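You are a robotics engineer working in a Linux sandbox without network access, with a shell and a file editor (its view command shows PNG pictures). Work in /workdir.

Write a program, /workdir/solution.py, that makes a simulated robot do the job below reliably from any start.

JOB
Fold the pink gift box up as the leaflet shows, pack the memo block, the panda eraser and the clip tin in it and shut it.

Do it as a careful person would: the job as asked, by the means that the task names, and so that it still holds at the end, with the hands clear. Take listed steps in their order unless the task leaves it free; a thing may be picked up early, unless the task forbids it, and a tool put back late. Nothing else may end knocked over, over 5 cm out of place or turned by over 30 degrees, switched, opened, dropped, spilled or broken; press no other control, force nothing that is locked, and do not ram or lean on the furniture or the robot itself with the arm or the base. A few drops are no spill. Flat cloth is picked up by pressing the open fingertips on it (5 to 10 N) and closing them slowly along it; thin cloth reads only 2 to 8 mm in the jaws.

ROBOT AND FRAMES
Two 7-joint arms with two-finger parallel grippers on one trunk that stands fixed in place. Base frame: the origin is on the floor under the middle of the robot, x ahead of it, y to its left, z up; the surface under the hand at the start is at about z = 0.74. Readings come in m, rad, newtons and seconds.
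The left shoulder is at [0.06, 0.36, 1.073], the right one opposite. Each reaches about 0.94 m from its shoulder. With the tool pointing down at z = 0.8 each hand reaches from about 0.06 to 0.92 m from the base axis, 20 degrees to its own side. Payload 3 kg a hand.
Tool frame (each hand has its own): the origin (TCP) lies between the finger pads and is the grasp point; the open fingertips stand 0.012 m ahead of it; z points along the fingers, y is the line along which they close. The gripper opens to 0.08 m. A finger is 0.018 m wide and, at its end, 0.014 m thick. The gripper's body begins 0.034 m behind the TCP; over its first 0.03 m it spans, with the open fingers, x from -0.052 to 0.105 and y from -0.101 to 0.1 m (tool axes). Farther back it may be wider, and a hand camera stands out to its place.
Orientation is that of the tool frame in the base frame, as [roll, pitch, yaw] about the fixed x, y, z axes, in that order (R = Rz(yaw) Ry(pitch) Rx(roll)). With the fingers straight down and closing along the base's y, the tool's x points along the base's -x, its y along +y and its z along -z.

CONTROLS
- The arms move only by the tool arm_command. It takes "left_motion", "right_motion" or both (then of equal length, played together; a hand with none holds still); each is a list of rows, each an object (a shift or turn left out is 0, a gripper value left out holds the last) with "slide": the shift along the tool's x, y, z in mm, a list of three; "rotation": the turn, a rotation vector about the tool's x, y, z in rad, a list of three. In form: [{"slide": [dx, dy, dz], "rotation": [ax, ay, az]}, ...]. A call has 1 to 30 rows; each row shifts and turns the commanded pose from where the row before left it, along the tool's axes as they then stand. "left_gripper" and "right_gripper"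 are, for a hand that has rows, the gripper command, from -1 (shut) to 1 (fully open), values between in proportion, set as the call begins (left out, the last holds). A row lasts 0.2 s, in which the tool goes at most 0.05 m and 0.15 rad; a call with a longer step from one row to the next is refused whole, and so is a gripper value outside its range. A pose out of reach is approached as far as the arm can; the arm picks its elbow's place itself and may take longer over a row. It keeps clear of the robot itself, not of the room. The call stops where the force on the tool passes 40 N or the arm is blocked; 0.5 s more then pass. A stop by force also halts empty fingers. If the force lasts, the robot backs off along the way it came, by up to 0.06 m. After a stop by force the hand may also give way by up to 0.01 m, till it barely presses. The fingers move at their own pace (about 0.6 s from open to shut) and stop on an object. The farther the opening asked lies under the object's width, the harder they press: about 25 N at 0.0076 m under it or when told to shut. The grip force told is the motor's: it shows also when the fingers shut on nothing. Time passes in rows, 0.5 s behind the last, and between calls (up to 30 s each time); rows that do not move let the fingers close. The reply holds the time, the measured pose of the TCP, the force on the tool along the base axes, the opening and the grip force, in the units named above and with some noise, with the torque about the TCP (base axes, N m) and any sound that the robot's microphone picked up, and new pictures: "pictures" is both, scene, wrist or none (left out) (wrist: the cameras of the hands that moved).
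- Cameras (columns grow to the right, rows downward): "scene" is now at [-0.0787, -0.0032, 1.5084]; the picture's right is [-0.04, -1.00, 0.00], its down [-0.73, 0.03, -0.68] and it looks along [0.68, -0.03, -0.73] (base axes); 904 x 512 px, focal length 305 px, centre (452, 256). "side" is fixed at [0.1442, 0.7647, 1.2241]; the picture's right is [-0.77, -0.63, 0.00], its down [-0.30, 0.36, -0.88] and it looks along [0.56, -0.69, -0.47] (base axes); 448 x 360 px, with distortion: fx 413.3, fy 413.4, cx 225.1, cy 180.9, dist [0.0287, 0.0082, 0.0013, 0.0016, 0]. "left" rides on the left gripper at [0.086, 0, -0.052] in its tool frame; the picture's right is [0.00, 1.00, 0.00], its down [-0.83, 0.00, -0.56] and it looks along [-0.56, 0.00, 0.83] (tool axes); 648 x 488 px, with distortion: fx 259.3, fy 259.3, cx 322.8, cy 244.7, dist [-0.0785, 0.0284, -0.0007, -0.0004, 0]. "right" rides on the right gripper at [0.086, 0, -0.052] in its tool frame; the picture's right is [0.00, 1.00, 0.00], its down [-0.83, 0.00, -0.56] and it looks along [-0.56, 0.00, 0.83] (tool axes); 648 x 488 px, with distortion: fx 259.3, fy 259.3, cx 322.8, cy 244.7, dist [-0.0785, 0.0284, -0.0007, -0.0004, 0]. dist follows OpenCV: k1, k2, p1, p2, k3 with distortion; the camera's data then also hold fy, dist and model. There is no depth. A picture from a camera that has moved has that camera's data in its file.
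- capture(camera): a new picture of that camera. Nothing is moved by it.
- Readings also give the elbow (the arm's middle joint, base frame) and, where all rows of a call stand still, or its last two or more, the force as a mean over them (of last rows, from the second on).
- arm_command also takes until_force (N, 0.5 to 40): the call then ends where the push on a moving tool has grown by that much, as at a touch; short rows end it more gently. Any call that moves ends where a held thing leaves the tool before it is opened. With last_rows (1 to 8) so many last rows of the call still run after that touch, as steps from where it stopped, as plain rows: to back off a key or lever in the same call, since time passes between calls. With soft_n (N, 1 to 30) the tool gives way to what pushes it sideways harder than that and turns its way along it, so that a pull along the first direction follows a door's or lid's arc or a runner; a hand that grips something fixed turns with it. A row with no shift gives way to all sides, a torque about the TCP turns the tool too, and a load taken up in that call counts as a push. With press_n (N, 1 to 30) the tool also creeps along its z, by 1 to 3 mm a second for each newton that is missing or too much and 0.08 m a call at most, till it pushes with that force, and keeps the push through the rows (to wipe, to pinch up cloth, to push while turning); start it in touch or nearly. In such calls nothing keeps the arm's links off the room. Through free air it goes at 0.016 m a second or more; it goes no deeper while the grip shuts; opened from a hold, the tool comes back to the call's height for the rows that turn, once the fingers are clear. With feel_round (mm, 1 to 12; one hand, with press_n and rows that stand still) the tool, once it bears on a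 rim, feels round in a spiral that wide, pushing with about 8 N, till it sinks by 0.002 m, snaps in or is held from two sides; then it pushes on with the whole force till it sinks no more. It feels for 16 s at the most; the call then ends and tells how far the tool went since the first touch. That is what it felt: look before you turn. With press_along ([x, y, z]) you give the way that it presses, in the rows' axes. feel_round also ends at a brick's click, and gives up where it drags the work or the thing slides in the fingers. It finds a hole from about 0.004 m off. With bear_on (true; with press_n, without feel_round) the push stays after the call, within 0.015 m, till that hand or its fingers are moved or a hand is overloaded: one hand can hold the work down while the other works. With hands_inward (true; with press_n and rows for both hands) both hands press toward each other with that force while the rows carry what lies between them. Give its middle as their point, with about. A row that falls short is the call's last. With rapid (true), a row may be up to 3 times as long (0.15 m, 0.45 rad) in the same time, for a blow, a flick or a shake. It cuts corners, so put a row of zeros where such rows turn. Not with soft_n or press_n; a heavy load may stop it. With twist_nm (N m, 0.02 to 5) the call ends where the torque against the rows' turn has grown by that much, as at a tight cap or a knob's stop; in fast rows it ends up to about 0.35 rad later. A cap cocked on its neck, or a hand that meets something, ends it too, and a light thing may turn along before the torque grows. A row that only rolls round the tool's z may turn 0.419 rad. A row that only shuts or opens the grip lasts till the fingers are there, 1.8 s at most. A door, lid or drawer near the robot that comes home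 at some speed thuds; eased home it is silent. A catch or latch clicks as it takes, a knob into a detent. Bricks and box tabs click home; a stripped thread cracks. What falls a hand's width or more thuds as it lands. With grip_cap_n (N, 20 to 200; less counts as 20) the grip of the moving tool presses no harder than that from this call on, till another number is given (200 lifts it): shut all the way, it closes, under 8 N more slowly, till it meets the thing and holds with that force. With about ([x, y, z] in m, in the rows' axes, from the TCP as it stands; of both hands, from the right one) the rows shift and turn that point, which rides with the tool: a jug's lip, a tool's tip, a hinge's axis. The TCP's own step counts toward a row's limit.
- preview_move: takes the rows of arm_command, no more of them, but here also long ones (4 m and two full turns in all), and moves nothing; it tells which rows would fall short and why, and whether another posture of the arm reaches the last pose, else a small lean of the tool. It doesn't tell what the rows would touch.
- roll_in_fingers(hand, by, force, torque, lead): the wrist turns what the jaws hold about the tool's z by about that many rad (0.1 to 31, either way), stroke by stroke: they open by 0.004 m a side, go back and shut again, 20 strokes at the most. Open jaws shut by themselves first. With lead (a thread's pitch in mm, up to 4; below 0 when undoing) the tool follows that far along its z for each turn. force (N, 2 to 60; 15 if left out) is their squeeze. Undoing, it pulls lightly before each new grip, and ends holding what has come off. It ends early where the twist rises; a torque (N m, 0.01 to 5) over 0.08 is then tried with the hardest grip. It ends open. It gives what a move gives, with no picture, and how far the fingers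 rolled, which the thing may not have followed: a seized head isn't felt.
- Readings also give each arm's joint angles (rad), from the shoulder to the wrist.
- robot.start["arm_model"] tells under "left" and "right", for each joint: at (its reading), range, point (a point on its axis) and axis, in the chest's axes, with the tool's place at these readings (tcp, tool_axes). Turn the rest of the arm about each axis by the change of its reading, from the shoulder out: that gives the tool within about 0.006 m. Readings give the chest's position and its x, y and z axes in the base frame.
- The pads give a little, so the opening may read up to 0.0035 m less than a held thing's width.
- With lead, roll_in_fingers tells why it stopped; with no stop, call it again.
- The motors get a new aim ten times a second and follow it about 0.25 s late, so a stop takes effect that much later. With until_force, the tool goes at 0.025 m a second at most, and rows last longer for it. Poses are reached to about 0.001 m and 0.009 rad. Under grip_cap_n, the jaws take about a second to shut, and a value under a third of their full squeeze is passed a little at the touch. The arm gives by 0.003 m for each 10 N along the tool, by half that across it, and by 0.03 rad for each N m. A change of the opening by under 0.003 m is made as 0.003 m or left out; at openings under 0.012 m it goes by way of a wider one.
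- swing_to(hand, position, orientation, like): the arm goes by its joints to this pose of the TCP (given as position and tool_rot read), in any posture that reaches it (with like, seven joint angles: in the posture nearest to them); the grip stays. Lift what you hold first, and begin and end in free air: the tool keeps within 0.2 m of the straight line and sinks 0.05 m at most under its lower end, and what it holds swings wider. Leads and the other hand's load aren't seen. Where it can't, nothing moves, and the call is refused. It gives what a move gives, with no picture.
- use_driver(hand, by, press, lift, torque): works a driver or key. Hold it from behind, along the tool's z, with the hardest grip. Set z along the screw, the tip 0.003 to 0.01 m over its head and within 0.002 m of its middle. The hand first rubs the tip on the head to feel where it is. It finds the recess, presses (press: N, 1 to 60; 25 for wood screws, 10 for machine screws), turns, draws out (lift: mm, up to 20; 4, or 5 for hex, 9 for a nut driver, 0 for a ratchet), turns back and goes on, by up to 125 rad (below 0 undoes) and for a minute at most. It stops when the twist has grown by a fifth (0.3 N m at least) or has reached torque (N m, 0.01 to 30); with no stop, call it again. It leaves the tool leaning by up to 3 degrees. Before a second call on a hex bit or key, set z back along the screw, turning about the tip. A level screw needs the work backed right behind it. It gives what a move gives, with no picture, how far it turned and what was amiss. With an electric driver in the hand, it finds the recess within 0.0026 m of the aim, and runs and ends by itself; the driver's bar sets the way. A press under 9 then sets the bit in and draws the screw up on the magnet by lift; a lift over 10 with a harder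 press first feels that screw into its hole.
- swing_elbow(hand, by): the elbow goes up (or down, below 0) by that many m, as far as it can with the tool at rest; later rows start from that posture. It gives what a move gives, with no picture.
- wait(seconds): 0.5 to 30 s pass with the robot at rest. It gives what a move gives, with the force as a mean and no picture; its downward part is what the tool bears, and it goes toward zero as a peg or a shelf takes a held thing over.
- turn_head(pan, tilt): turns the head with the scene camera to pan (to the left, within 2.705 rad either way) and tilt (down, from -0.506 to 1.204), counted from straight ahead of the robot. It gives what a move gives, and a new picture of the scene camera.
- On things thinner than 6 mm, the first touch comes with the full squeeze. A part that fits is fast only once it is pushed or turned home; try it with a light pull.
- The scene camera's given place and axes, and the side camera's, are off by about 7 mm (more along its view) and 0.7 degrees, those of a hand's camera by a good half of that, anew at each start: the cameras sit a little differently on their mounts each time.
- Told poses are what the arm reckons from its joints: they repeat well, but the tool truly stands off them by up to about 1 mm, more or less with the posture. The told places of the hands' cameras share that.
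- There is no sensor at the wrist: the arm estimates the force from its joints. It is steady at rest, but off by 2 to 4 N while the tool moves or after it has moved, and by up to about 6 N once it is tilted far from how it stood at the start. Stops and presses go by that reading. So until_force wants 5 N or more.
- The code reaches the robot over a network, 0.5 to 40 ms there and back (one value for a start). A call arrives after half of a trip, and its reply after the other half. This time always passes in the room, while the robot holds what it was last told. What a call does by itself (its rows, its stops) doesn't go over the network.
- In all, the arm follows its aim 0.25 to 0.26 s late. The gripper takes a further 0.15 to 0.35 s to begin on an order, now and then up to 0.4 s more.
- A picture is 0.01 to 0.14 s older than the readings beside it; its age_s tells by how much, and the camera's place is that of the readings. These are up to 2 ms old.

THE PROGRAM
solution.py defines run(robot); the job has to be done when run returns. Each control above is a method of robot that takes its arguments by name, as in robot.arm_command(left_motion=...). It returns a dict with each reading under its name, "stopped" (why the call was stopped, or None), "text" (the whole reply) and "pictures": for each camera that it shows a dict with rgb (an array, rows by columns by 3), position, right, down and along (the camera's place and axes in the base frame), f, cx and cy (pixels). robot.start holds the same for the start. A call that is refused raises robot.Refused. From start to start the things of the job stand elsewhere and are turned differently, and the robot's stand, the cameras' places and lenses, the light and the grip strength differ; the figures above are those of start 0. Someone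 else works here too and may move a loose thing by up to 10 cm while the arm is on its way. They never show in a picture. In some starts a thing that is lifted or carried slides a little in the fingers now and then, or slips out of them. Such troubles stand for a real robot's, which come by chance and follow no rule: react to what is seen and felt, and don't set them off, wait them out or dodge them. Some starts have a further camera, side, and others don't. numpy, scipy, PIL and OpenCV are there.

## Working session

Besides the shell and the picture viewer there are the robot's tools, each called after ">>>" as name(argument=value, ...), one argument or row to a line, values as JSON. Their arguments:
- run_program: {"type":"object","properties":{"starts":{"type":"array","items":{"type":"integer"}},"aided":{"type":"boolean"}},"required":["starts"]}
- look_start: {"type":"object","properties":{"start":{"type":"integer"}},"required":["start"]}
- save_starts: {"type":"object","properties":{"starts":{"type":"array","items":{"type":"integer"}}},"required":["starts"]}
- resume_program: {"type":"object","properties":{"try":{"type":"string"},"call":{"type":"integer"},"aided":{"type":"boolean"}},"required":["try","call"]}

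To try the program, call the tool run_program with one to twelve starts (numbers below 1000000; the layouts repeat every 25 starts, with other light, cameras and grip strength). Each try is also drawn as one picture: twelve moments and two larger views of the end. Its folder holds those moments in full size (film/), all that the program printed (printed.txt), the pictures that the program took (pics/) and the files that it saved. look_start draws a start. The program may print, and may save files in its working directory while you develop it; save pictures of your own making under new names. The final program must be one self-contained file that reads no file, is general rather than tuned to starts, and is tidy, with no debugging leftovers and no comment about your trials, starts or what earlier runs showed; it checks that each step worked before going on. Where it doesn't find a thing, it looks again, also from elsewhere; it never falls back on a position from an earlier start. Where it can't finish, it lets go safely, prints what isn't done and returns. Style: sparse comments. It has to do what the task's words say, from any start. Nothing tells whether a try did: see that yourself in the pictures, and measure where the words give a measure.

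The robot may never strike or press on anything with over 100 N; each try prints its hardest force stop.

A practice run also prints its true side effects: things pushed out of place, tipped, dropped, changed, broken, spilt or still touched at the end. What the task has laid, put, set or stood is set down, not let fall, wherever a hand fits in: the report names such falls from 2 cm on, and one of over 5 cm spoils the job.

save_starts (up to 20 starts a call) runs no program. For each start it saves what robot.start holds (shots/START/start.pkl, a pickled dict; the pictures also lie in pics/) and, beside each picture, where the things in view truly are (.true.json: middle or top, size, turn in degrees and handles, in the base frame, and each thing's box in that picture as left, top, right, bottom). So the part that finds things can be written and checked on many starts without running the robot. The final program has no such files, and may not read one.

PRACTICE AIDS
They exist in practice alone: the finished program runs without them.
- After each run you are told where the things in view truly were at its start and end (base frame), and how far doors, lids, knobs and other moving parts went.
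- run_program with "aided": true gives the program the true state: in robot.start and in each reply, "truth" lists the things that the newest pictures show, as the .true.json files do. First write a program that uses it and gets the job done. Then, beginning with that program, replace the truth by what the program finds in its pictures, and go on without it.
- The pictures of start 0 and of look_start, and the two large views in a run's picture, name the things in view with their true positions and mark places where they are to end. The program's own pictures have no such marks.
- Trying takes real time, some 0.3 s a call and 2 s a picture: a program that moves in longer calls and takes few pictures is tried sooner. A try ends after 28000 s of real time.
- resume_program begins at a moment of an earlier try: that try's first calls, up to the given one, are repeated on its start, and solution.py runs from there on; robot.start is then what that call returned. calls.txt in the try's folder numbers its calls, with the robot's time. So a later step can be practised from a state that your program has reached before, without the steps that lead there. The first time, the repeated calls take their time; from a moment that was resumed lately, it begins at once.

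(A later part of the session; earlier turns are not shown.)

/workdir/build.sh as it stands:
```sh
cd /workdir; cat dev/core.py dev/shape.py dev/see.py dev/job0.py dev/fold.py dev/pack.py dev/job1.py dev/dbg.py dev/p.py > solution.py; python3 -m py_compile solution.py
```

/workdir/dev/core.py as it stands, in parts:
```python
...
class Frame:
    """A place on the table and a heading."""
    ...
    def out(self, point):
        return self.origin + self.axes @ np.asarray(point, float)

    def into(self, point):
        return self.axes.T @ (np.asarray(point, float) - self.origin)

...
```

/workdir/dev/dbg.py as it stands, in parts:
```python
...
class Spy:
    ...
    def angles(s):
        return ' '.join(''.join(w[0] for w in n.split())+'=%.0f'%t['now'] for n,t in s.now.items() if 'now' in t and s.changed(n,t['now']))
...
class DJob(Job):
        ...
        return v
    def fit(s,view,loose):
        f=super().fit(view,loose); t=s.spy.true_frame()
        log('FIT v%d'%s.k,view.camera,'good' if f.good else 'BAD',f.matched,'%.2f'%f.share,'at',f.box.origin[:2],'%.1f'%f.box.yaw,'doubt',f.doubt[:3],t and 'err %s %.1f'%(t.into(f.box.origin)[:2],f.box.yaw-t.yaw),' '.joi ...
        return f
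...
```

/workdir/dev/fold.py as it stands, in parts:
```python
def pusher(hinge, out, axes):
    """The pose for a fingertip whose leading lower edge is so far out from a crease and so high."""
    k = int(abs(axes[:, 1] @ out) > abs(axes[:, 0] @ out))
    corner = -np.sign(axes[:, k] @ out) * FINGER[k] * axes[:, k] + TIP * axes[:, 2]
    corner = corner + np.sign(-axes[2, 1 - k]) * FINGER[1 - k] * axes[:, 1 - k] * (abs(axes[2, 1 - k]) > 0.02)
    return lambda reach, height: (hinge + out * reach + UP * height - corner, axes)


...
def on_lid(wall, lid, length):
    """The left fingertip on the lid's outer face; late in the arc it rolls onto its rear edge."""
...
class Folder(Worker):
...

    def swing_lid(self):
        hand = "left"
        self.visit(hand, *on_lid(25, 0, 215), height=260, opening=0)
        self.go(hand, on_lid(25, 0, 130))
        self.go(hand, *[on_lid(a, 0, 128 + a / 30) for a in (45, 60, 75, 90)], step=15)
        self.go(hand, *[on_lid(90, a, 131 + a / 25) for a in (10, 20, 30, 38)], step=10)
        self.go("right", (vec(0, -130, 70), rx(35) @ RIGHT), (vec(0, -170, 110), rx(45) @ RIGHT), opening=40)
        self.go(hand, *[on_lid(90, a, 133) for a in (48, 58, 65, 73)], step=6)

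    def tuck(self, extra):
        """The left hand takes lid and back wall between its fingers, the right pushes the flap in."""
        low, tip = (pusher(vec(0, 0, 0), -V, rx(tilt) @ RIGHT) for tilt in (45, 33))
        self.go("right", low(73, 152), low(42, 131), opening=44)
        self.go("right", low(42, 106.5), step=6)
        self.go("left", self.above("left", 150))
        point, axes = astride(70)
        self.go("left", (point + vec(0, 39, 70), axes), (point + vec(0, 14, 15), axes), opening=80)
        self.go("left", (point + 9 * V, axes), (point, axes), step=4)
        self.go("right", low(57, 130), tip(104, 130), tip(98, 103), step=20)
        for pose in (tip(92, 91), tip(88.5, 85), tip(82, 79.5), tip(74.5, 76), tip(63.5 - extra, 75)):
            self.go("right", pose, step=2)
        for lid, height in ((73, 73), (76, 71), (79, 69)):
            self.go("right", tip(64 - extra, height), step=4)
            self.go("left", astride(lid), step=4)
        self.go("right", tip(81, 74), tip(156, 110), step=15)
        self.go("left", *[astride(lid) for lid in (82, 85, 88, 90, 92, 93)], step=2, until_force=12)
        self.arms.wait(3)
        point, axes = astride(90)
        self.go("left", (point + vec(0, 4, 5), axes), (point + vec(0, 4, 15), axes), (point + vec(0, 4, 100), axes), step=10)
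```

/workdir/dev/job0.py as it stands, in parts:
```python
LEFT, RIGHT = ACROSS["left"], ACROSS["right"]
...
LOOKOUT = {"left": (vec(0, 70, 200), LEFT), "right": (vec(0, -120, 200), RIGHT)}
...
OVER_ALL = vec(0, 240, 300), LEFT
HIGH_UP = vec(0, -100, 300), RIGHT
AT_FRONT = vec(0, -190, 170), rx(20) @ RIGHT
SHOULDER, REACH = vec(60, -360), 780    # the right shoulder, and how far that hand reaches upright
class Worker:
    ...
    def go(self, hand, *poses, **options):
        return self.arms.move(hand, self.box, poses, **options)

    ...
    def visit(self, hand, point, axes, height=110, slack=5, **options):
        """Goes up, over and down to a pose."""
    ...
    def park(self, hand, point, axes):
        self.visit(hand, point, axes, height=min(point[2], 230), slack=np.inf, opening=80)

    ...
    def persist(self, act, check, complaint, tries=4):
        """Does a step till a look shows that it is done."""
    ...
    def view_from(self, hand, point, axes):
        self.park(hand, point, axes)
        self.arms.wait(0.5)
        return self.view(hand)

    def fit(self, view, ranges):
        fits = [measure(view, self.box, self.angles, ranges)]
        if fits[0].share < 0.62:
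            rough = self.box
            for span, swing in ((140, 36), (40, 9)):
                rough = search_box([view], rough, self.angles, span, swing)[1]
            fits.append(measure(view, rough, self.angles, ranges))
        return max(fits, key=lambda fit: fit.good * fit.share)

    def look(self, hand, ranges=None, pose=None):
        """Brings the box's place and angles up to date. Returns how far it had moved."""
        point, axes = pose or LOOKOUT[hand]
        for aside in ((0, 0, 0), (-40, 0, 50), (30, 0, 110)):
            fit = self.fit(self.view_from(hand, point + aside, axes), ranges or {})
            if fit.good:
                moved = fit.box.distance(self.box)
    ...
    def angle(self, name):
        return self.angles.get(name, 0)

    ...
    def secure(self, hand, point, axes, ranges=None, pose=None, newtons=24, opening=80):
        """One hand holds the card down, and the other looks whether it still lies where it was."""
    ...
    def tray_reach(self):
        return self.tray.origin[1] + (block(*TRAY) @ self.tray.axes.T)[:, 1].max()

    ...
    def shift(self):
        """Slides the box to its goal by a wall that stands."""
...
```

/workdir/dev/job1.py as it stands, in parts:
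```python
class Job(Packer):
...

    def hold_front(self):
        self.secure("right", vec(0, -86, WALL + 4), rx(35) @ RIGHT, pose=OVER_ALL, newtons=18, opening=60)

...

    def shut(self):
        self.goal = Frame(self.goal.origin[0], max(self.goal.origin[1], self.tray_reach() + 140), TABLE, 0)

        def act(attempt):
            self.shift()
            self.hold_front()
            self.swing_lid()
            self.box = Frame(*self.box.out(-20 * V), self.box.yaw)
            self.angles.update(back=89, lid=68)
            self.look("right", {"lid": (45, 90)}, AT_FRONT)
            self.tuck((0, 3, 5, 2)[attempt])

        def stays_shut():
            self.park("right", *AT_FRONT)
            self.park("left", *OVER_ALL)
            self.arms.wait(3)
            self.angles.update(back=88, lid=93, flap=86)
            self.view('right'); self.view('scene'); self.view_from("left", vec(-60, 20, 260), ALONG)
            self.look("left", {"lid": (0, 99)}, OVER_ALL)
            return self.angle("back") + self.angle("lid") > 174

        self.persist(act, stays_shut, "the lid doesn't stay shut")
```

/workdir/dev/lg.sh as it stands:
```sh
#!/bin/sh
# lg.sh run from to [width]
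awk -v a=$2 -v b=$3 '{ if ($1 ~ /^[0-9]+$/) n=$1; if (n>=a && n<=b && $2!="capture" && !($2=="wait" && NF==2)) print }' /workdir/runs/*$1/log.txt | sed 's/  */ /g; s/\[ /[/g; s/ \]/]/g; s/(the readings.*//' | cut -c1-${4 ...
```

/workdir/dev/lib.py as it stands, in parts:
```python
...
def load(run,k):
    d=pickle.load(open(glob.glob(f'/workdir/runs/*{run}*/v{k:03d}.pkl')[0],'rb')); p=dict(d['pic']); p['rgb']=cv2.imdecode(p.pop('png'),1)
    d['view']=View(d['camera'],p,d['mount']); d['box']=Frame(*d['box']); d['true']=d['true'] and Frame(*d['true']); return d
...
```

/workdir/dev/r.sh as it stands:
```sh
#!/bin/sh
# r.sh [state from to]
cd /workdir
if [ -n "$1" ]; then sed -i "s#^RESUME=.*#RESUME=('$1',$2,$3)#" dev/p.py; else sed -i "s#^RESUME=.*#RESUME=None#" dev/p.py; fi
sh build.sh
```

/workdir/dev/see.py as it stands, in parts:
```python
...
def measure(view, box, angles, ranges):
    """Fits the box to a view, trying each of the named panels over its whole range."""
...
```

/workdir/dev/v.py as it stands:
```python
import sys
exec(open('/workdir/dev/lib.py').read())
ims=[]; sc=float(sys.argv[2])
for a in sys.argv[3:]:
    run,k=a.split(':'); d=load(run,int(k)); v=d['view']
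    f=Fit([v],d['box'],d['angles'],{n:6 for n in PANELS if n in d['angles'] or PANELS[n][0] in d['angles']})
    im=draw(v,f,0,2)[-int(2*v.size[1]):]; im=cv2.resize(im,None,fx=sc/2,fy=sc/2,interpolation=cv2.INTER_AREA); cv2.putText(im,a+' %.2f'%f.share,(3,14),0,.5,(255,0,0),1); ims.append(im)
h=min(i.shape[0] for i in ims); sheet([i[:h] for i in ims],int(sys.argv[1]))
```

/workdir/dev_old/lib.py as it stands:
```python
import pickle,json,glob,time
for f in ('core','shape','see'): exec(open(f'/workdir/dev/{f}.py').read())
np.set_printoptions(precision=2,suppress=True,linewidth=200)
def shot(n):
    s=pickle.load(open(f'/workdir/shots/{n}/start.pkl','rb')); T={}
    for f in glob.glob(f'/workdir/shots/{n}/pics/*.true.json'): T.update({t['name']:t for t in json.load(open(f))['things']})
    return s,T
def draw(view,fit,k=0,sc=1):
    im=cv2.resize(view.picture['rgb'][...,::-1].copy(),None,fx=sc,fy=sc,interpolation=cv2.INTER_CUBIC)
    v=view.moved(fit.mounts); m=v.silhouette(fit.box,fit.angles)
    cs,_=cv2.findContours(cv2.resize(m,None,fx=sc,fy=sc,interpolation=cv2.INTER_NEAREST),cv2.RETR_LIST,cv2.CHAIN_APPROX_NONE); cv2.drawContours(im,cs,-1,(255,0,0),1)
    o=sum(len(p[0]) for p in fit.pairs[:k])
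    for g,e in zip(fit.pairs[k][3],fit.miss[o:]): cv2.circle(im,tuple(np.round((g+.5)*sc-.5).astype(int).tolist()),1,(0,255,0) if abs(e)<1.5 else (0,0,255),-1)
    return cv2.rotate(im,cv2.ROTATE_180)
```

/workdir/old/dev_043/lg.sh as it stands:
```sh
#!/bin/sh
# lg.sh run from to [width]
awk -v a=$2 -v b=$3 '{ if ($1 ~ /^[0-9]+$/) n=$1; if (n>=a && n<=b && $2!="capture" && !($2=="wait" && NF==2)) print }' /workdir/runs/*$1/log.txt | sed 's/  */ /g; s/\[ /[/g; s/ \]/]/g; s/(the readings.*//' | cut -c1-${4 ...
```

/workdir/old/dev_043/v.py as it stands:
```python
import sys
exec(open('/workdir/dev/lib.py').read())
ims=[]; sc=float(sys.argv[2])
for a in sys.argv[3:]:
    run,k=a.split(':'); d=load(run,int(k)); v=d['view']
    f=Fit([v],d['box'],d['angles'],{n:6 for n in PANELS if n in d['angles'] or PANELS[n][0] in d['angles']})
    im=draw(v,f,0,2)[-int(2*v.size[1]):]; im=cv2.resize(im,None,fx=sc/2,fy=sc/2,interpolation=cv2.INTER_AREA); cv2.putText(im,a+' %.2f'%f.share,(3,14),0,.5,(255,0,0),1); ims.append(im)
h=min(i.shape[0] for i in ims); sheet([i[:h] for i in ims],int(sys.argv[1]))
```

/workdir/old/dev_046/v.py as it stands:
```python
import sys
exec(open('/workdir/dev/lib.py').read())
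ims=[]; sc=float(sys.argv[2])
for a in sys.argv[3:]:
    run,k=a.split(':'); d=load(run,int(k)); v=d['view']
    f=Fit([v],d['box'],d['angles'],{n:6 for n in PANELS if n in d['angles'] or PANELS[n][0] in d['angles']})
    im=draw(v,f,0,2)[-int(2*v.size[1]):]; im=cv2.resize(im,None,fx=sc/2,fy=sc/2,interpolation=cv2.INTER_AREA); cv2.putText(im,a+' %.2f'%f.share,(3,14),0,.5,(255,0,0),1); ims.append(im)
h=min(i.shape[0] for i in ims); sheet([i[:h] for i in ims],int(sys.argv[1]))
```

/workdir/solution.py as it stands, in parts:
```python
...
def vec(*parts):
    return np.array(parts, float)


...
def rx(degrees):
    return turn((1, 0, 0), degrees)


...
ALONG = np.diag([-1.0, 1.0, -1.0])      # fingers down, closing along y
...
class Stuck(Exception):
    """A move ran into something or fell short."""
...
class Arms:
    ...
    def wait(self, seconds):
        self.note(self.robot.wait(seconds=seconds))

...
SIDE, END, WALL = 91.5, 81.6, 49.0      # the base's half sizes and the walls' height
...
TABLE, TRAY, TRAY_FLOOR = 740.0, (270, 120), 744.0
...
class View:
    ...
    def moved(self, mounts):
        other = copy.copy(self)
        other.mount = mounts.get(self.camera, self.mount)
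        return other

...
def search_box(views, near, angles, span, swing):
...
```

```bash
cd /workdir; sh dev/lg.sh 050_start4 500 640 150
```

```text
FIT v2 right good 98 0.63 at [567.8 77.2] -0.5 doubt [0.5 1. 0.4] err [0. 1.] -0.6 lid=90(71.0)
501 r [-0.6 -55.7 132.9] F [2 1 1] w44 |o2 [0 -1 1] 1 
502 r [-0.8 -55.7 109.1] F [0 2 2] w44 |o3 [0 -1 1] 1 l=72 
503 l [-0.8 -20.5 148.4] e[-0.2 -0.4 -1.6] F [-1 2 -2] w0/23N |o3 [0 -1 1] 1 
504 l [0.3 69.2 83.] F [-1 1 -1] w80 |o2 [0 -1 1] 1 rbe=90 
505 l [-0.1 55.2 67.4] F [-1 3 -3] w80 |o2 [0 -1 1] 1 
506 r [-0.7 -111.1 107.6] F [1 2 1] w44 |o3 [0 -1 1] 1 l=70 
507 r [-1.1 -105.3 96.7] F [1 2 0] w44 |o3 [0 -1 1] 1 
508 r [-0.9 -105.8 78.2] F [1 0 1] w44 |o3 [0 -1 1] 1 lf=60 l=73 
509 l [0.6 53.9 66.6] F [-3 3 2] w80 |o1 [0 -1 1] 1 lf=59 
510 r [-0.7 -105.6 76.4] F [1 0 1] w44 |o3 [0 -1 1] 1 l=74 
511 l [1. 52.7 65.5] F [-2 2 0] w80 |o1 [-1 -1 1] 1 lf=55 l=75 
512 r [-1.1 -105.5 74.3] F [0 1 1] w44 |o3 [-1 -1 1] 1 
513 l [0.7 51.1 63.5] F [-1 2 1] w80 |o1 [-1 -2 1] 1 l=79 
514 r [-0.4 -169.5 115.] F [0 1 0] w44 |o3 [-1 -2 1] 1 
515 l [2.3 46.6 62.7] e[2.3 0.9 6.6] ea4 F [-1 4 2] w80 |o1 [0 -4 1] 1 l=86 lf=40 TOUCH
517 l [-0.7 50.7 157.3] F [-1 2 1] w80 |o1 [-1 -3 1] 1 l=58 lf=44 bw=76 rbe=88 
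518 r [-0.2 -189.1 170.] F [1 2 -1] w80 |o2 [-1 -3 1] 1 lbe=89 
519 l [-0. 239. 300.3] F [0 2 2] w80 |o3 [-1 -3 1] 1 l=51 
523 l [-60. 19.2 258.3] e[-0. -0.8 -1.7] F [0 3 1] w80 |o3 [-1 -3 1] 1 
526 l [0.3 239.8 300.5] F [-1 3 3] w80 |o2 [-1 -3 1] 1 
FIT v6 left good 80 0.71 at [567. 77.1] -0.1 doubt [0.6 0.3 0.4] err [0.4 3.5] 0.3 lid=11(50.6)
529 l [-0.2 280. 200.4] F [0 4 1] w80 |o2 [0 -3 1] 0 bw=51 
530 r [-0.8 -77.9 73.8] F [1 1 0] w36 |o2 [0 -3 1] 0 
531 r [-0.5 -78.1 38.6] F [-1 0 -1] w36 |o2 [0 -3 1] 0 
532 r [-0.6 -78.2 38.4] F [-1 0 0] w9/30N |o2 [-1 0 2] 0 wt=81 bw=50 l=50 
533 r [-0.9 -78.1 38.6] F [2 0 0] w9/30N |o2 [-1 0 2] 0 
534 r [-0.9 -78.2 38.6] F [1 0 0] w36 |o2 [-1 0 1] 0 
535 r [-0.6 -119.1 199.2] F [0 1 -1] w79 |o4 [-1 0 1] 0 
FIT v7 right good 100 0.93 at [559.9 91.1] -0.2 doubt [0.5 0.2 0.2] err [-0.3 1.3] -0.2 
538 l [0.3 238.8 300.3] F [0 3 0] w80 |o1 [0 -1 1] 0 
539 r [-1.1 -85.5 71.5] F [1 1 1] w59 |o3 [0 -1 1] 0 
540 r [-1.2 -85.6 71.8] F [1 1 1] w59 |o3 [0 -1 1] 0 
541 r [-0.6 -85.3 64.7] e[-0.6 0.7 6.] F [-1 1 0] w59 |o4 [0 -1 1] 0 TOUCH
542 r [-0.4 -85.5 64.4] F [-5 1 17] w60 |o4 [0 -1 1] 0 
543 l [-0.2 238.8 300.6] F [0 4 0] w80 |o18 [0 -1 1] 0 
FIT v8 left good 93 0.92 at [559.6 97.9] -0.6 doubt [0.4 0.3 0.4] err [-0.9 7.9] -0.7 
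546 l [-0.9 336.5 113.6] F [0 1 -1] w0/24N |o19 [1 -8 1] 1 
547 l [-1. 259.9 77.1] F [-1 1 -2] w0/24N |o18 [1 -8 1] 1 
548 l [-0.4 97.3 181.9] F [-3 0 -2] w0/24N |o20 [1 -8 1] 1 
549 l [1.8 24.7 167.5] e[1.8 9. 10.8] F [-6 21 26] w0/23N |o18 [3 -10 3] -0 1 fw=90 l=61 llw=91 bw=63 lbe=94 
550 r [-0.5 -92.5 81.4] e[-1. -0.2 17.] F [0 1 0] w59 |o12 [4 -22 1] -0 fw=90 llw=90 rlw=93 bw=64 lbe=99 
551 r [0.5 -169.2 109.9] F [-1 2 0] w40 |o6 [4 -23 1] 1 l=60 llw=89 bw=66 lbe=104 rbe=105 
552 l [1.8 -25.3 110.8] e[1.8 4.4 10.5] F [-6 11 26] w0/23N |o2 [6 -98 1] -0 lf=45 bw=67 llw=87 rlw=90 lbe=109 rbe=111 
553 r [0.1 -190.3 170.4] F [0 1 0] w79 |o24 [6 -79 1] -0 l=58 bw=69 llw=85 rlw=89 lbe=115 rbe=118 
554 wait bw=70 rlw=88 lbe=118 rbe=121
FIT v9 right good 85 0.52 at [565.1 0.2] -1.9 doubt [0.2 0.4 0.3] err [-0.3 0.8] -0.9 lid=87(57.9)
556 r [0.3 -56.4 132.9] F [1 0 0] w44 |o12 [0 -1 1] 1 l=57 bw=73 llw=84 lbe=123 rlw=87 rbe=126 
557 r [1.1 -56.7 108.] F [0 1 1] w44 |o11 [0 -1 1] 1 bw=74 
558 l [-9.2 67.6 147.7] e[-1.1 -0.2 -2.3] F [-1 2 -2] w0/23N |o1 [0 -2 1] 1 l=56 bw=61 lbe=91 
HARD at call 559
559 l [4.8 81.2 126.4] e[4.8 12.2 43.2] ea3 F [-1 2 2] w80 |o1 [1 -11 1] -0 l=61 rlw=90 bw=63 rbe=89 lbe=92 rs=90 stopped in row 15 (left hand): the f
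RETREAT Stuck('stopped in row 15 (left hand): the force on the tool passed its limit at 58 N (the call 559
560 l [4.5 82.2 148.1] e[-0.3 1. -1.9] F [-1 2 0] w79 |o1 [0 -12 1] -0 l=58 bw=61 
561 r [1. -56.6 149.6] F [2 1 -1] w44 |o2 [0 -12 1] -0 lbe=91 
562 l [4.4 82. 149.3] F [0 1 -1] w79 |o2 [0 -12 1] -0 
563 r [1. -56.5 149.6] F [2 2 -1] w44 |o2 [0 -12 1] -0 
564 r [1.7 -190. 170.3] e[1.7 -0. 0.3] F [0 2 -1] w79 |o2 [0 -12 1] -0 
565 l [-0.8 237.6 302.3] e[-0.8 -2.4 2.3] F [1 3 1] w79 |o1 [0 -12 1] -0 l=51 
566 l [-0.7 239.5 299.6] F [-1 3 2] w79 |o1 [0 -12 1] -0 
570 l [-59.6 19.3 260.] F [0 3 1] w79 |o1 [0 -12 1] -0 
573 l [-0.9 239.9 300.5] F [-1 1 2] w79 |o1 [0 -12 1] -0 
FIT v13 left good 81 0.72 at [566. -10.] -1.9 doubt [0.6 0.4 0.4] err [0.5 2.2] -0.1 lid=10(50.7)
576 l [0.1 279.6 199.9] F [0 4 1] w79 |o1 [-1 -2 1] -0 bw=52 
577 r [1.8 -78.4 74.5] e[1.8 -0.2 -0.2] F [0 1 0] w36 |o4 [-1 -2 1] -0 
578 r [1.7 -78.9 39.7] e[1.7 -0.7 -0.] F [1 1 -1] w36 |o4 [-1 -2 1] -0 
579 r [1.7 -78.8 39.7] e[1.7 -0.6 -0.] F [1 0 2] w9/30N |o4 [-1 -1 1] -0 
580 r [0.7 -78.5 40.] F [1 -1 0] w9/30N |o4 [-1 -1 2] 0 
581 r [0.7 -78.5 39.9] F [1 0 0] w36 |o4 [-1 -1 1] 0 
582 r [1.5 -120. 200.1] F [1 1 -1] w80 |o3 [-1 -1 1] 0 bw=51 
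FIT v14 right good 100 0.94 at [559.6 91.4] -0.2 doubt [0.5 0.2 0.2] err [-0.3 2.1] -0.1 
585 l [-1.1 239.7 299.7] F [-1 2 1] w79 |o2 [0 -2 1] 0 
586 r [1.2 -85.8 72.6] F [1 1 0] w60 |o4 [0 -2 1] 0 
587 r [1. -85.9 72.7] F [1 1 0] w60 |o4 [0 -2 1] 0 
588 r [0.9 -85.8 64.9] e[0.9 0.2 6.2] F [1 0 1] w59 |o4 [0 -2 1] 0 TOUCH
589 r [1.1 -85.7 64.7] F [-3 0 17] w60 |o3 [0 -1 1] 0 
590 l [-1.5 239.6 299.7] e[-1.5 -0.4 -0.3] F [-1 3 0] w79 |o17 [0 -1 1] 0 
FIT v15 left good 93 0.90 at [559.4 94.7] -0.1 doubt [0.5 0.3 0.4] err [-0.4 5.1] -0.3 
593 l [-1. 336. 112.1] F [0 2 -3] w0/23N |o18 [1 -5 1] 0 
594 l [-0.9 258.5 76.5] F [-2 2 -3] w0/23N |o20 [1 -5 1] 0 
595 l [-0.1 97.2 182.5] F [0 2 0] w0/24N |o19 [1 -5 1] 0 
596 l [3.4 24.8 167.2] e[3.4 9. 10.5] ea2 F [-4 17 22] w0/24N |o18 [4 -8 2] -1 fw=90 l=60 rlw=89 bw=65 lbe=96 
597 r [0.9 -88.9 80.9] e[-0.3 0.1 16.2] F [1 1 0] w60 |o15 [4 -16 1] -1 fw=90 rlw=88 bw=66 lbe=102 
598 r [0.1 -170.5 110.2] F [1 2 0] w40 |o11 [4 -16 1] -1 l=59 rlw=87 bw=68 lbe=108 rbe=104 
HARD at call 599
599 l [4.2 3.6 153.4] e[4.2 33.3 53.1] ea19 F [0 2 -1] w0 |o2 [4 -34 1] 0 l=58 bw=69 rbe=103 lbe=112 rs=89 stopped in row 6 (left hand): the force on 
RETREAT Stuck('stopped in row 6 (left hand): the force on the tool passed its limit at 40 N (the r call 599
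600 l [4. 3.8 153.1] F [0 2 -1] w0 |o2 [4 -34 1] 0 rbe=93 
601 r [0.6 -171.1 149.6] F [0 2 0] w40 |o2 [4 -34 1] 0 lbe=111 rbe=89 
602 l [4. 3.9 153.1] F [0 2 -1] w0 |o2 [4 -34 1] 0 
603 r [0.5 -170.9 149.7] F [0 2 0] w40 |o3 [4 -34 1] 0 
604 r [0.2 -191.6 169.1] e[0.2 -1.6 -0.9] F [1 2 1] w80 |o4 [4 -35 1] 0 lbe=100 
605 l [-0.4 240.2 300.6] F [1 3 2] w80 |o2 [4 -35 1] 0 l=51 lbe=91 
609 l [-60.4 20.1 259.3] F [-2 2 3] w80 |o2 [4 -35 1] 0 
612 l [-0.7 240. 299.9] F [1 2 2] w80 |o2 [4 -35 1] 0 
FIT v19 left good 70 0.65 at [562.2 59.7] 0.4 doubt [0.7 0.4 0.4] err [-0.4 0.] 0.1 lid=-0(50.9)
615 l [-0.2 280.7 200.3] F [-1 3 2] w80 |o2 [1 0 1] -0 bw=52 
616 r [0.6 -78.3 74.9] F [1 1 0] w36 |o3 [1 0 1] -0 
617 r [-0.4 -78.3 39.9] F [1 0 0] w36 |o3 [1 0 1] -0 
618 r [-0.4 -78.4 40.] F [0 0 0] w9/30N |o3 [1 -1 2] 1 iw=100 
619 r [-0.1 -78.2 40.1] F [1 -1 0] w9/30N |o3 [1 0 2] 0 
620 r [-0.1 -78.3 40.1] F [1 -1 -1] w36 |o3 [1 0 1] 0 iw=99 
621 r [0.7 -121. 200.2] F [1 0 0] w80 |o3 [1 0 1] 0 
FIT v20 right good 100 0.93 at [561.7 91.1] -0.3 doubt [0.5 0.2 0.2] err [-0.1 1.5] -0.2 
624 l [-0.8 240. 300.3] F [-2 1 0] w80 |o1 [0 -1 1] 0 
625 r [0. -86.1 73.1] F [0 1 1] w60 |o3 [0 -1 1] 0 
626 r [0.1 -86.3 72.8] F [1 1 1] w60 |o3 [0 -1 1] 0 
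627 r [0.4 -86.5 64.2] e[0.4 -0.5 5.5] F [1 1 1] w60 |o4 [0 -1 1] 0 TOUCH
628 r [0.5 -86.4 64.] F [0 -1 18] w60 |o4 [0 -1 1] 0 
629 l [-1.1 240.1 300.3] F [-1 4 1] w80 |o17 [0 -1 1] 0 
FIT v21 left good 72 0.65 at [562. 93.1] 0.0 doubt [0.6 0.3 0.4] err [0.2 3.3] 0.0 
632 l [-1.5 336.1 112.1] F [-2 1 -3] w0/23N |o18 [0 -3 1] -0 
633 l [-1.1 259. 77.] F [-2 1 -2] w0/23N |o17 [0 -3 1] -0 
634 l [-0.1 97.8 182.9] F [0 1 -2] w0/23N |o18 [0 -3 1] -0 
635 l [1.4 24.8 168.6] e[1.4 9. 11.9] F [-8 20 27] w0/23N |o20 [1 -4 3] -0 1 fw=90 l=60 rlw=89 rs=90 bw=66 lbe=96 
636 r [-1. -88.4 81.3] e[-0.7 0. 17.3] F [1 1 0] w60 |o15 [2 -15 1] -0 fw=90 rlw=88 bw=67 lbe=102 
637 r [0.2 -169.5 110.3] F [1 1 1] w40 |o6 [2 -17 1] -0 l=58 rlw=87 bw=69 lbe=109 rbe=104 
HARD at call 638
638 l [2.6 -5.4 148.5] e[2.6 24.3 48.2] ea17 F [-1 1 -1] w0/2N |o2 [2 -42 1] -0 rlw=86 llw=85 bw=70 rbe=100 lbe=105 stopped in row 9 (left hand): the 
RETREAT Stuck('stopped in row 9 (left hand): the force on the tool passed its limit at 50 N (the r call 638
639 l [3.4 -3.8 149.1] e[0.8 1.6 -0.9] F [-1 -1 -3] w0 |o2 [2 -43 1] -0 rbe=89 lbe=93 
640 r [-0.2 -169.6 150.3] F [0 1 0] w40 |o3 [2 -43 1] -0 
```

```bash
cd /workdir; cat > dev/t11.py <<'E'
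exec(open('/workdir/dev/lib.py').read())
base={'far':89,'near':89,'front':89,'top':82,'inner':98,'far wing':89,'near wing':89,**{f'{s} {e} ear':90 for s in('far','near') for e in('back','front')}}
def t(run,k,ang,ranges,off=None):
    d=load(run,k); T=d['truth']; tr=d['true']; box=d['box'] if off is None else Frame(*tr.out(off*V),tr.yaw)
    f=measure(d['view'],box,{**base,**ang},ranges)
    print(run,k,d['camera'],off,f.good,f.matched,'%.2f'%f.share,'doubt',f.doubt[:2],'err',tr.into(f.box.origin)[:2],{n:round(f.angles[n]) for n in ang},[T.get(n,{}).get('now') for n in('back wall','lid','lid flap')])
for k in (6,8,13,15,19,21,5,12,18):
    t('050_start4',k,dict(back=64,lid=51,flap=44),{'back':(42,90)},0)
    t('050_start4',k,dict(back=88,lid=93,flap=86),{'lid':(0,99)},0)
for run,k in (('050_start4',2),('048_start4',2),('047_start4',14),('042_start0',46),('042_start12',40)):
    for off in (-10,-4,0,4,10): t(run,k,dict(back=90,lid=71,flap=55),{},off)
E
python3 dev/t11.py
```

```text
050_start4 6 left 0 False 79 1.00 doubt [0.48 2.67] err [-0.3   3.87] {'back': 55, 'lid': 47, 'flap': 44} [None, 50.6, 44.3]
050_start4 6 left 0 True 87 0.83 doubt [0.5  0.33] err [-0.35  3.4 ] {'back': 73, 'lid': 19, 'flap': 86} [None, 50.6, 44.3]
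050_start4 8 left 0 False 82 1.00 doubt [0.48 2.52] err [-0.51  3.13] {'back': 53, 'lid': 46, 'flap': 44} [49.9, 49.7, None]
050_start4 8 left 0 True 90 0.85 doubt [0.46 0.33] err [-0.5   6.28] {'back': 71, 'lid': 21, 'flap': 86} [49.9, 49.7, None]
050_start4 13 left 0 False 78 1.00 doubt [0.51 2.77] err [-0.57  3.71] {'back': 55, 'lid': 47, 'flap': 44} [None, 50.7, 44.7]
050_start4 13 left 0 True 80 0.78 doubt [0.55 0.35] err [-0.28  2.08] {'back': 75, 'lid': 15, 'flap': 86} [None, 50.7, 44.7]
050_start4 15 left 0 False 81 1.00 doubt [0.48 2.59] err [-0.24  3.91] {'back': 54, 'lid': 46, 'flap': 44} [50.6, 50.1, None]
050_start4 15 left 0 True 89 0.82 doubt [0.48 0.33] err [-0.28  4.3 ] {'back': 72, 'lid': 21, 'flap': 86} [50.6, 50.1, None]
050_start4 19 left 0 False 71 1.00 doubt [0.59 3.15] err [-0.24  1.  ] {'back': 52, 'lid': 50, 'flap': 44} [None, 50.9, 44.7]
050_start4 19 left 0 True 64 0.69 doubt [0.69 0.38] err [ 0.2  -0.06] {'back': 81, 'lid': 1, 'flap': 86} [None, 50.9, 44.7]
050_start4 21 left 0 False 80 1.00 doubt [0.48 2.63] err [-0.44  3.81] {'back': 55, 'lid': 46, 'flap': 44} [51.2, 50.5, None]
050_start4 21 left 0 True 85 0.80 doubt [0.51 0.33] err [-0.26  3.2 ] {'back': 73, 'lid': 20, 'flap': 86} [51.2, 50.5, None]
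050_start4 5 left 0 True 220 0.94 doubt [0.18 0.56] err [-0.01 -1.31] {'back': 48, 'lid': 54, 'flap': 46} [None, 50.6, 44.3]
050_start4 5 left 0 True 141 0.74 doubt [0.68 0.85] err [ 0.33 -1.18] {'back': 100, 'lid': 78, 'flap': 86} [None, 50.6, 44.3]
050_start4 12 left 0 True 171 0.91 doubt [0.35 0.58] err [-0.21 -1.09] {'back': 49, 'lid': 54, 'flap': 46} [None, 50.7, 44.7]
050_start4 12 left 0 True 104 0.58 doubt [0.61 0.75] err [-0.4   2.24] {'back': 89, 'lid': 90, 'flap': 86} [None, 50.7, 44.7]
050_start4 18 left 0 True 143 0.67 doubt [0.19 0.98] err [ 0.06 -0.1 ] {'back': 53, 'lid': 60, 'flap': 43} [None, 50.9, 44.7]
050_start4 18 left 0 True 122 0.60 doubt [0.2  0.92] err [0.08 0.76] {'back': 86, 'lid': 93, 'flap': 86} [None, 50.9, 44.7]
050_start4 2 right -10 True 111 0.87 doubt [0.4  0.33] err [0.01 2.1 ] {'back': 96, 'lid': 63, 'flap': 50} [None, 71.0, 54.7]
050_start4 2 right -4 True 110 0.87 doubt [0.39 0.33] err [-0.08  2.12] {'back': 97, 'lid': 63, 'flap': 49} [None, 71.0, 54.7]
050_start4 2 right 0 True 104 0.85 doubt [0.43 0.33] err [0.07 2.12] {'back': 92, 'lid': 68, 'flap': 55} [None, 71.0, 54.7]
050_start4 2 right 4 True 111 0.87 doubt [0.4  0.33] err [0.03 2.09] {'back': 96, 'lid': 63, 'flap': 50} [None, 71.0, 54.7]
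050_start4 2 right 10 True 105 0.85 doubt [0.42 0.32] err [0.06 2.13] {'back': 92, 'lid': 68, 'flap': 55} [None, 71.0, 54.7]
048_start4 2 right -10 True 117 0.91 doubt [0.37 0.33] err [0.21 2.21] {'back': 97, 'lid': 62, 'flap': 50} [None, 71.1, 54.7]
048_start4 2 right -4 True 119 0.92 doubt [0.39 0.33] err [0.34 2.2 ] {'back': 97, 'lid': 63, 'flap': 50} [None, 71.1, 54.7]
048_start4 2 right 0 True 118 0.91 doubt [0.4  0.33] err [0.55 2.21] {'back': 96, 'lid': 64, 'flap': 51} [None, 71.1, 54.7]
048_start4 2 right 4 True 118 0.91 doubt [0.4  0.33] err [0.55 2.21] {'back': 96, 'lid': 64, 'flap': 51} [None, 71.1, 54.7]
048_start4 2 right 10 True 118 0.91 doubt [0.41 0.33] err [0.59 2.21] {'back': 95, 'lid': 65, 'flap': 52} [None, 71.1, 54.7]
047_start4 14 right -10 True 110 0.85 doubt [0.39 0.32] err [0.44 2.08] {'back': 97, 'lid': 63, 'flap': 49} [None, 71.6, 54.8]
047_start4 14 right -4 True 110 0.85 doubt [0.39 0.32] err [0.48 2.07] {'back': 97, 'lid': 63, 'flap': 50} [None, 71.6, 54.8]
047_start4 14 right 0 True 107 0.84 doubt [0.42 0.32] err [0.87 2.08] {'back': 95, 'lid': 65, 'flap': 52} [None, 71.6, 54.8]
047_start4 14 right 4 True 105 0.85 doubt [0.42 0.32] err [0.59 2.09] {'back': 92, 'lid': 68, 'flap': 55} [None, 71.6, 54.8]
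047_start4 14 right 10 True 104 0.84 doubt [0.42 0.32] err [0.59 2.09] {'back': 92, 'lid': 68, 'flap': 55} [None, 71.6, 54.8]
042_start0 46 right -10 True 105 0.86 doubt [0.38 0.3 ] err [0.32 0.88] {'back': 94, 'lid': 66, 'flap': 52} [None, 71.6, 55.8]
042_start0 46 right -4 True 106 0.87 doubt [0.38 0.3 ] err [0.32 0.88] {'back': 94, 'lid': 66, 'flap': 52} [None, 71.6, 55.8]
042_start0 46 right 0 True 106 0.87 doubt [0.38 0.3 ] err [0.32 0.88] {'back': 94, 'lid': 66, 'flap': 52} [None, 71.6, 55.8]
042_start0 46 right 4 True 106 0.87 doubt [0.38 0.3 ] err [0.32 0.88] {'back': 94, 'lid': 66, 'flap': 52} [None, 71.6, 55.8]
042_start0 46 right 10 True 105 0.86 doubt [0.38 0.3 ] err [0.33 0.88] {'back': 94, 'lid': 66, 'flap': 52} [None, 71.6, 55.8]
042_start12 40 right -10 True 116 0.94 doubt [0.33 0.3 ] err [ 0.24 -0.04] {'back': 95, 'lid': 65, 'flap': 50} [None, 70.3, 56.2]
042_start12 40 right -4 True 111 0.93 doubt [0.38 0.3 ] err [ 0.1  -0.03] {'back': 90, 'lid': 70, 'flap': 55} [None, 70.3, 56.2]
042_start12 40 right 0 True 116 0.89 doubt [0.37 0.3 ] err [ 0.07 -0.03] {'back': 90, 'lid': 70, 'flap': 55} [None, 70.3, 56.2]
042_start12 40 right 4 True 116 0.89 doubt [0.37 0.3 ] err [ 0.07 -0.03] {'back': 90, 'lid': 70, 'flap': 55} [None, 70.3, 56.2]
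042_start12 40 right 10 True 111 0.93 doubt [0.38 0.3 ] err [ 0.1  -0.03] {'back': 90, 'lid': 70, 'flap': 55} [None, 70.3, 56.2]
```

```bash
cd /workdir; python3 - <<'E'
s=open('dev/t11.py').read(); s=s[:s.index('for k in (6')]
s+='''
for run,k in (('048_start4',5),('049_start4',3),('049_start4',9),('050_start4',5),('050_start4',12),('050_start4',18)):
  for off in (0,5):
    t(run,k,dict(back=64,lid=51,flap=44),{'back':(42,90)},off)
    t(run,k,dict(back=88,lid=93,flap=86),{},off)
'''
exec(s)
E
python3 dev/v.py 3 0.6 048_start4:5 050_start4:5 050_start4:18
```

```text
048_start4 5 left 0 True 125 0.68 doubt [0.19 0.55] err [-0.04  0.2 ] {'back': 89, 'lid': 49, 'flap': 44} [87.6, 94.3, 85.5]
048_start4 5 left 0 True 199 0.87 doubt [0.18 0.52] err [-0.06  0.47] {'back': 88, 'lid': 93, 'flap': 86} [87.6, 94.3, 85.5]
048_start4 5 left 5 True 126 0.66 doubt [0.19 0.54] err [-0.04  0.35] {'back': 89, 'lid': 49, 'flap': 44} [87.6, 94.3, 85.5]
048_start4 5 left 5 True 198 0.86 doubt [0.18 0.52] err [-0.05  0.46] {'back': 88, 'lid': 93, 'flap': 86} [87.6, 94.3, 85.5]
049_start4 3 left 0 True 123 0.68 doubt [0.19 0.53] err [-0.07  0.24] {'back': 89, 'lid': 49, 'flap': 42} [87.6, 94.9, 84.9]
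049_start4 3 left 0 True 187 0.87 doubt [0.19 0.55] err [-0.08  0.49] {'back': 88, 'lid': 94, 'flap': 86} [87.6, 94.9, 84.9]
049_start4 3 left 5 True 123 0.68 doubt [0.19 0.54] err [-0.07  0.24] {'back': 89, 'lid': 49, 'flap': 41} [87.6, 94.9, 84.9]
049_start4 3 left 5 True 187 0.87 doubt [0.19 0.55] err [-0.08  0.49] {'back': 88, 'lid': 94, 'flap': 86} [87.6, 94.9, 84.9]
049_start4 9 left 0 True 124 0.68 doubt [0.19 0.57] err [ 0.11 -0.25] {'back': 88, 'lid': 50, 'flap': 44} [87.6, 94.8, 84.9]
049_start4 9 left 0 True 193 0.95 doubt [0.18 0.53] err [0.11 0.15] {'back': 87, 'lid': 93, 'flap': 86} [87.6, 94.8, 84.9]
049_start4 9 left 5 True 124 0.69 doubt [0.19 0.59] err [ 0.11 -0.42] {'back': 88, 'lid': 48, 'flap': 45} [87.6, 94.8, 84.9]
049_start4 9 left 5 True 196 0.88 doubt [0.18 0.52] err [0.11 0.27] {'back': 88, 'lid': 93, 'flap': 86} [87.6, 94.8, 84.9]
050_start4 5 left 0 True 220 0.94 doubt [0.18 0.56] err [-0.01 -1.31] {'back': 48, 'lid': 54, 'flap': 46} [None, 50.6, 44.3]
050_start4 5 left 0 True 117 0.73 doubt [0.66 0.86] err [-0.65  0.5 ] {'back': 97, 'lid': 93, 'flap': 86} [None, 50.6, 44.3]
050_start4 5 left 5 True 186 0.93 doubt [0.36 0.68] err [-0.46 -0.95] {'back': 49, 'lid': 53, 'flap': 46} [None, 50.6, 44.3]
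050_start4 5 left 5 True 117 0.73 doubt [0.66 0.86] err [-0.65  0.48] {'back': 97, 'lid': 93, 'flap': 86} [None, 50.6, 44.3]
050_start4 12 left 0 True 171 0.91 doubt [0.35 0.58] err [-0.21 -1.09] {'back': 49, 'lid': 54, 'flap': 46} [None, 50.7, 44.7]
050_start4 12 left 0 True 104 0.58 doubt [0.62 0.76] err [-0.36  2.27] {'back': 88, 'lid': 92, 'flap': 86} [None, 50.7, 44.7]
050_start4 12 left 5 True 171 0.91 doubt [0.35 0.58] err [-0.22 -1.05] {'back': 49, 'lid': 54, 'flap': 46} [None, 50.7, 44.7]
050_start4 12 left 5 True 104 0.59 doubt [0.62 0.76] err [-0.36  2.33] {'back': 88, 'lid': 92, 'flap': 86} [None, 50.7, 44.7]
050_start4 18 left 0 True 143 0.67 doubt [0.19 0.98] err [ 0.06 -0.1 ] {'back': 53, 'lid': 60, 'flap': 43} [None, 50.9, 44.7]
050_start4 18 left 0 True 123 0.60 doubt [0.19 1.02] err [0.08 0.45] {'back': 86, 'lid': 93, 'flap': 86} [None, 50.9, 44.7]
050_start4 18 left 5 True 162 0.83 doubt [0.18 0.64] err [ 0.06 -0.31] {'back': 48, 'lid': 56, 'flap': 44} [None, 50.9, 44.7]
050_start4 18 left 5 True 127 0.58 doubt [0.19 1.69] err [0.16 7.34] {'back': 66, 'lid': 93, 'flap': 86} [None, 50.9, 44.7]
```

View /workdir/pics/a.png

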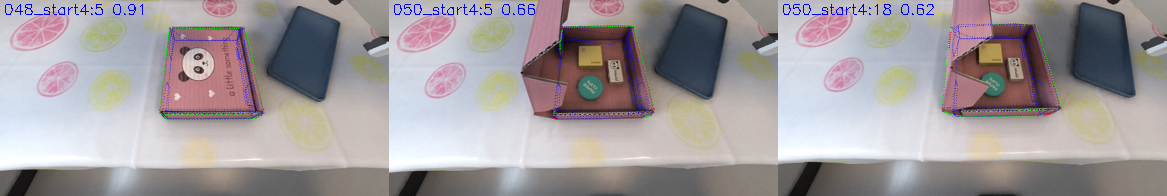

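```bash
cd /workdir; python3 - <<'E'
def sub(f,a,b,n=1):
    s=open(f).read(); assert s.count(a)>=1,(f,a); open(f,'w').write(s.replace(a,b,n))
sub('dev/job0.py','''    def fit(self, view, ranges):
        fits = [measure(view, self.box, self.angles, ranges)]
        if fits[0].share < 0.62:
            rough = self.box
            for span, swing in ((140, 36), (40, 9)):
                rough = search_box([view], rough, self.angles, span, swing)[1]
            fits.append(measure(view, rough, self.angles, ranges))
        return max(fits, key=lambda fit: fit.good * fit.share)

    def look(self, hand, ranges=None, pose=None):
        """Brings the box's place and angles up to date. Returns how far it had moved."""
        point, axes = pose or LOOKOUT[hand]
        for aside in ((0, 0, 0), (-40, 0, 50), (30, 0, 110)):
            fit = self.fit(self.view_from(hand, point + aside, axes), ranges or {})
''','''    def fit(self, view, angles, ranges):
        fits = [measure(view, self.box, angles, ranges)]
        if fits[0].share < 0.62:
            rough = self.box
            for span, swing in ((140, 36), (40, 9)):
                rough = search_box([view], rough, angles, span, swing)[1]
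            fits.append(measure(view, rough, angles, ranges))
        return max(fits, key=lambda fit: fit.good * fit.share)

    def look(self, hand, ranges=None, pose=None, guesses=({},)):
        """Brings the box's place and angles up to date. Returns how far it had moved."""
        point, axes = pose or LOOKOUT[hand]
        for aside in ((0, 0, 0), (-40, 0, 50), (30, 0, 110)):
            view = self.view_from(hand, point + aside, axes)
            fit = max((self.fit(view, {**self.angles, **guess}, ranges or {}) for guess in guesses),
                      key=lambda fit: fit.matched * fit.share)
''')
sub('dev/job0.py','AT_FRONT =','BESIDE = vec(-60, 20, 260), ALONG\nAT_FRONT =')
sub('dev/dbg.py',"""    def fit(s,view,loose):
        f=super().fit(view,loose);""","""    def fit(s,view,angles,loose):
        f=super().fit(view,angles,loose); loose=loose or [n for n in ('back','lid') if n in angles];""")
s=open('dev/job1.py').read(); i=s.index('    def shut(self):')
s=s[:i]+'''    def shut(self):
        self.goal = Frame(self.goal.origin[0], max(self.goal.origin[1], self.tray_reach() + 140), TABLE, 0)
        guesses = [dict(back=back, lid=lid, flap=flap)
                   for back, lid, flap in ((88, 93, 86), (52, 51, 44), (76, 51, 44), (45, 10, 55))]

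        def act(attempt):
            self.shift()
            self.hold_front(BESIDE if attempt else OVER_ALL)
            self.swing_lid()
            self.box = Frame(*self.box.out(-10 * V), self.box.yaw)
            self.angles.update(back=90, lid=71)
            self.look("right", pose=AT_FRONT)
            self.tuck((0, 2, 4, 1)[attempt])

        def stays_shut():
            self.park("right", *AT_FRONT)
            self.park("left", *BESIDE)
            self.arms.wait(3)
            self.look("left", pose=BESIDE, guesses=guesses)
            return self.angle("back") + self.angle("lid") > 170

        self.persist(act, stays_shut, "the lid doesn't stay shut")
'''
open('dev/job1.py','w').write(s)
sub('dev/job1.py','''    def hold_front(self):
        self.secure("right", vec(0, -86, WALL + 4), rx(35) @ RIGHT, pose=OVER_ALL,''','''    def hold_front(self, pose=OVER_ALL):
        self.secure("right", vec(0, -86, WALL + 4), rx(35) @ RIGHT, pose=pose,''')
s=open('dev/fold.py').read(); i=s.index('    def swing_lid(self):'); j=s.index('    def tuck(self')
s=s[:i]+'''    def swing_lid(self):
        """The back wall comes upright before the lid goes down, or the wings would land on the ears."""
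        hand = "left"
        if self.angle("lid") < 30:
            self.visit(hand, *on_lid(25, 0, 215), height=260, opening=0)
            self.go(hand, on_lid(25, 0, 130))
            self.go(hand, *[on_lid(a, 0, 128 + a / 30) for a in (45, 60, 75)], step=15)
            up = [on_lid(90, a, 131 + a / 25) for a in (0, 10, 20, 30, 38)]
            down = [on_lid(90, a, 133) for a in (48, 58, 65, 73)]
        else:
            tip = pusher(END * V, V, rx(-35) @ LEFT)
            self.visit(hand, *tip(110, 58), height=260, opening=0)
            up = [tip(30, 58), tip(-4, 56)]
            down = [on_lid(90, a, length) for a, length in ((55, 40), (60, 65), (66, 100), (73, 133))]
        free = self.go(hand, *up, step=5, until_force=14)
        self.go("right", (vec(0, -130, 70), rx(35) @ RIGHT), (vec(0, -170, 110), rx(45) @ RIGHT), opening=40)
        if not (free and self.go(hand, *down, step=5, until_force=14)):
            raise Stuck("the lid jams")

'''+s[j:]
open('dev/fold.py','w').write(s)
E
sh dev/r.sh 047_start4/state482.pkl 11 12; sed -i 's/self.tuck((0, 2, 4, 1)\[attempt\])/self.tuck((-28, 0, 3, 2)[attempt])/; s/tip(88.5, 85), tip(82, 79.5), tip(74.5, 76), tip(63.5 - extra, 75))/tip(88.5, 85), tip(82, 79.5), tip(74.5, 76), tip(63.5 - extra, 75))[:5 if extra>-9 else 1]/' solution.py
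```

```text
(no output)
```

>>> resume_program(
  try="047_start4",
  call=482,
  aided=true,
)

```text
start 4: the program ran to its end; ended at 1211 s after 160 calls; force stops 2, the hardest at 40 N; side effects: none; picture: runs/051_start4/film.png
truly, at the start (base frame, m): pink gift box middle [0.549, 0.138, 0.741], turned -31.0 degrees; memo block middle [0.637, -0.169, 0.753], turned 57.0 degrees; pink gift box inside top [0.55, 0.14, 0.743], turned -31.0 degrees; panda eraser middle [0.572, -0.122, 0.752], turned 48.0 degrees; clip tin middle [0.708, -0.22, 0.753], turned 54.0 degrees; pink gift box left side middle [0.45, 0.198, 0.741], turned to 0.0 degrees (shut 90.0, open 0.0); pink gift box left front ear middle [0.394, 0.106, 0.741], turned to -0.0 degrees (shut 90.0, open 0.0); pink gift box front wall middle [0.494, 0.047, 0.741], turned to -0.0 degrees (shut 90.0, open 0.0); pink gift box left back ear middle [0.505, 0.289, 0.741], turned to 0.0 degrees (shut 90.0, open 0.0); blue present tray middle [0.643, -0.173, 0.746], turned -36.0 degrees; pink gift box back wall middle [0.604, 0.229, 0.741], turned to -0.0 degrees (shut 90.0, open 0.0); pink gift box wall top middle [0.48, 0.023, 0.741], turned to -0.0 degrees (shut 90.0, open 0.0); pink gift box inner wall middle [0.466, 0.0, 0.741], turned to 0.0 degrees (shut 90.0, open 0.0); pink gift box right side middle [0.649, 0.078, 0.741], turned to 0.0 degrees (shut 90.0, open 0.0); pink gift box right front ear middle [0.593, -0.014, 0.741], turned to -0.0 degrees (shut 90.0, open 0.0); pink gift box right back ear middle [0.703, 0.169, 0.741], turned to 0.0 degrees (shut 90.0, open 0.0)
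truly, at the end (base frame, m): pink gift box middle [0.562, 0.087, 0.741], turned 0.0 degrees; memo block middle [0.598, 0.101, 0.752], turned 90.0 degrees; pink gift box inside top [0.562, 0.089, 0.743], turned 0.0 degrees; panda eraser middle [0.56, 0.044, 0.751], turned -179.0 degrees; clip tin middle [0.526, 0.104, 0.752], turned 46.0 degrees; pink gift box lid flap middle [0.563, 0.151, 0.938], turned to 53.6 degrees (shut 90.0, open 0.0); pink gift box left lid wing middle [0.476, 0.166, 0.854], turned to 90.6 degrees (shut 90.0, open 0.0); pink gift box wall top middle [0.562, 0.009, 0.791], turned to 80.5 degrees (shut 90.0, open 0.0); pink gift box lid middle [0.563, 0.184, 0.855], turned to 50.4 degrees (shut 90.0, open 0.0); pink gift box front wall middle [0.562, 0.005, 0.766], turned to 89.5 degrees (shut 90.0, open 0.0); pink gift box inner wall middle [0.562, 0.012, 0.768], turned to 98.5 degrees (shut 90.0, open 0.0); blue present tray middle [0.643, -0.186, 0.746], turned -32.0 degrees; pink gift box right lid wing middle [0.649, 0.165, 0.854], turned to 91.3 degrees (shut 90.0, open 0.0); pink gift box left side middle [0.47, 0.088, 0.766], turned to 88.9 degrees (shut 90.0, open 0.0); pink gift box left back ear middle [0.498, 0.165, 0.766], turned to 91.1 degrees (shut 90.0, open 0.0); pink gift box right side middle [0.654, 0.087, 0.766], turned to 88.8 degrees (shut 90.0, open 0.0)
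truly, parts that move: pink gift box left side turns from 90 (shut) to 0 (open) degrees: 0 at the start, 0 to 89 on the way, 88.9 at the end; pink gift box left front ear turns from 90 (shut) to 0 (open) degrees: -0 at the start, -0 to 89.8 on the way, 89.6 at the end; pink gift box front wall turns from 90 (shut) to 0 (open) degrees: -0 at the start, -0 to 90.2 on the way, 89.5 at the end; pink gift box left back ear turns from 90 (shut) to 0 (open) degrees: 0 at the start, 0 to 91.1 on the way, 91.1 at the end; pink gift box back wall turns from 90 (shut) to 0 (open) degrees: -0 at the start, -0 to 90.5 on the way, 63.9 at the end; pink gift box wall top turns from 90 (shut) to 0 (open) degrees: -0 at the start, -0 to 80.6 on the way, 80.5 at the end; pink gift box inner wall turns from 90 (shut) to 0 (open) degrees: 0 at the start, 0 to 99.9 on the way, 98.5 at the end; pink gift box right side turns from 90 (shut) to 0 (open) degrees: 0 at the start, 0 to 89 on the way, 88.8 at the end
HARD at call 556
RETREAT Stuck('stopped in row 7 (left hand): the force on the tool passed its limit at 40 N (the r call 556
HARD at call 597
RETREAT Stuck('stopped in row 7 (left hand): the force on the tool passed its limit at 40 N (the r call 597
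RETREAT Stuck('the lid jams') call 632
FAILED in shut the lid doesn't stay shut call 642
```

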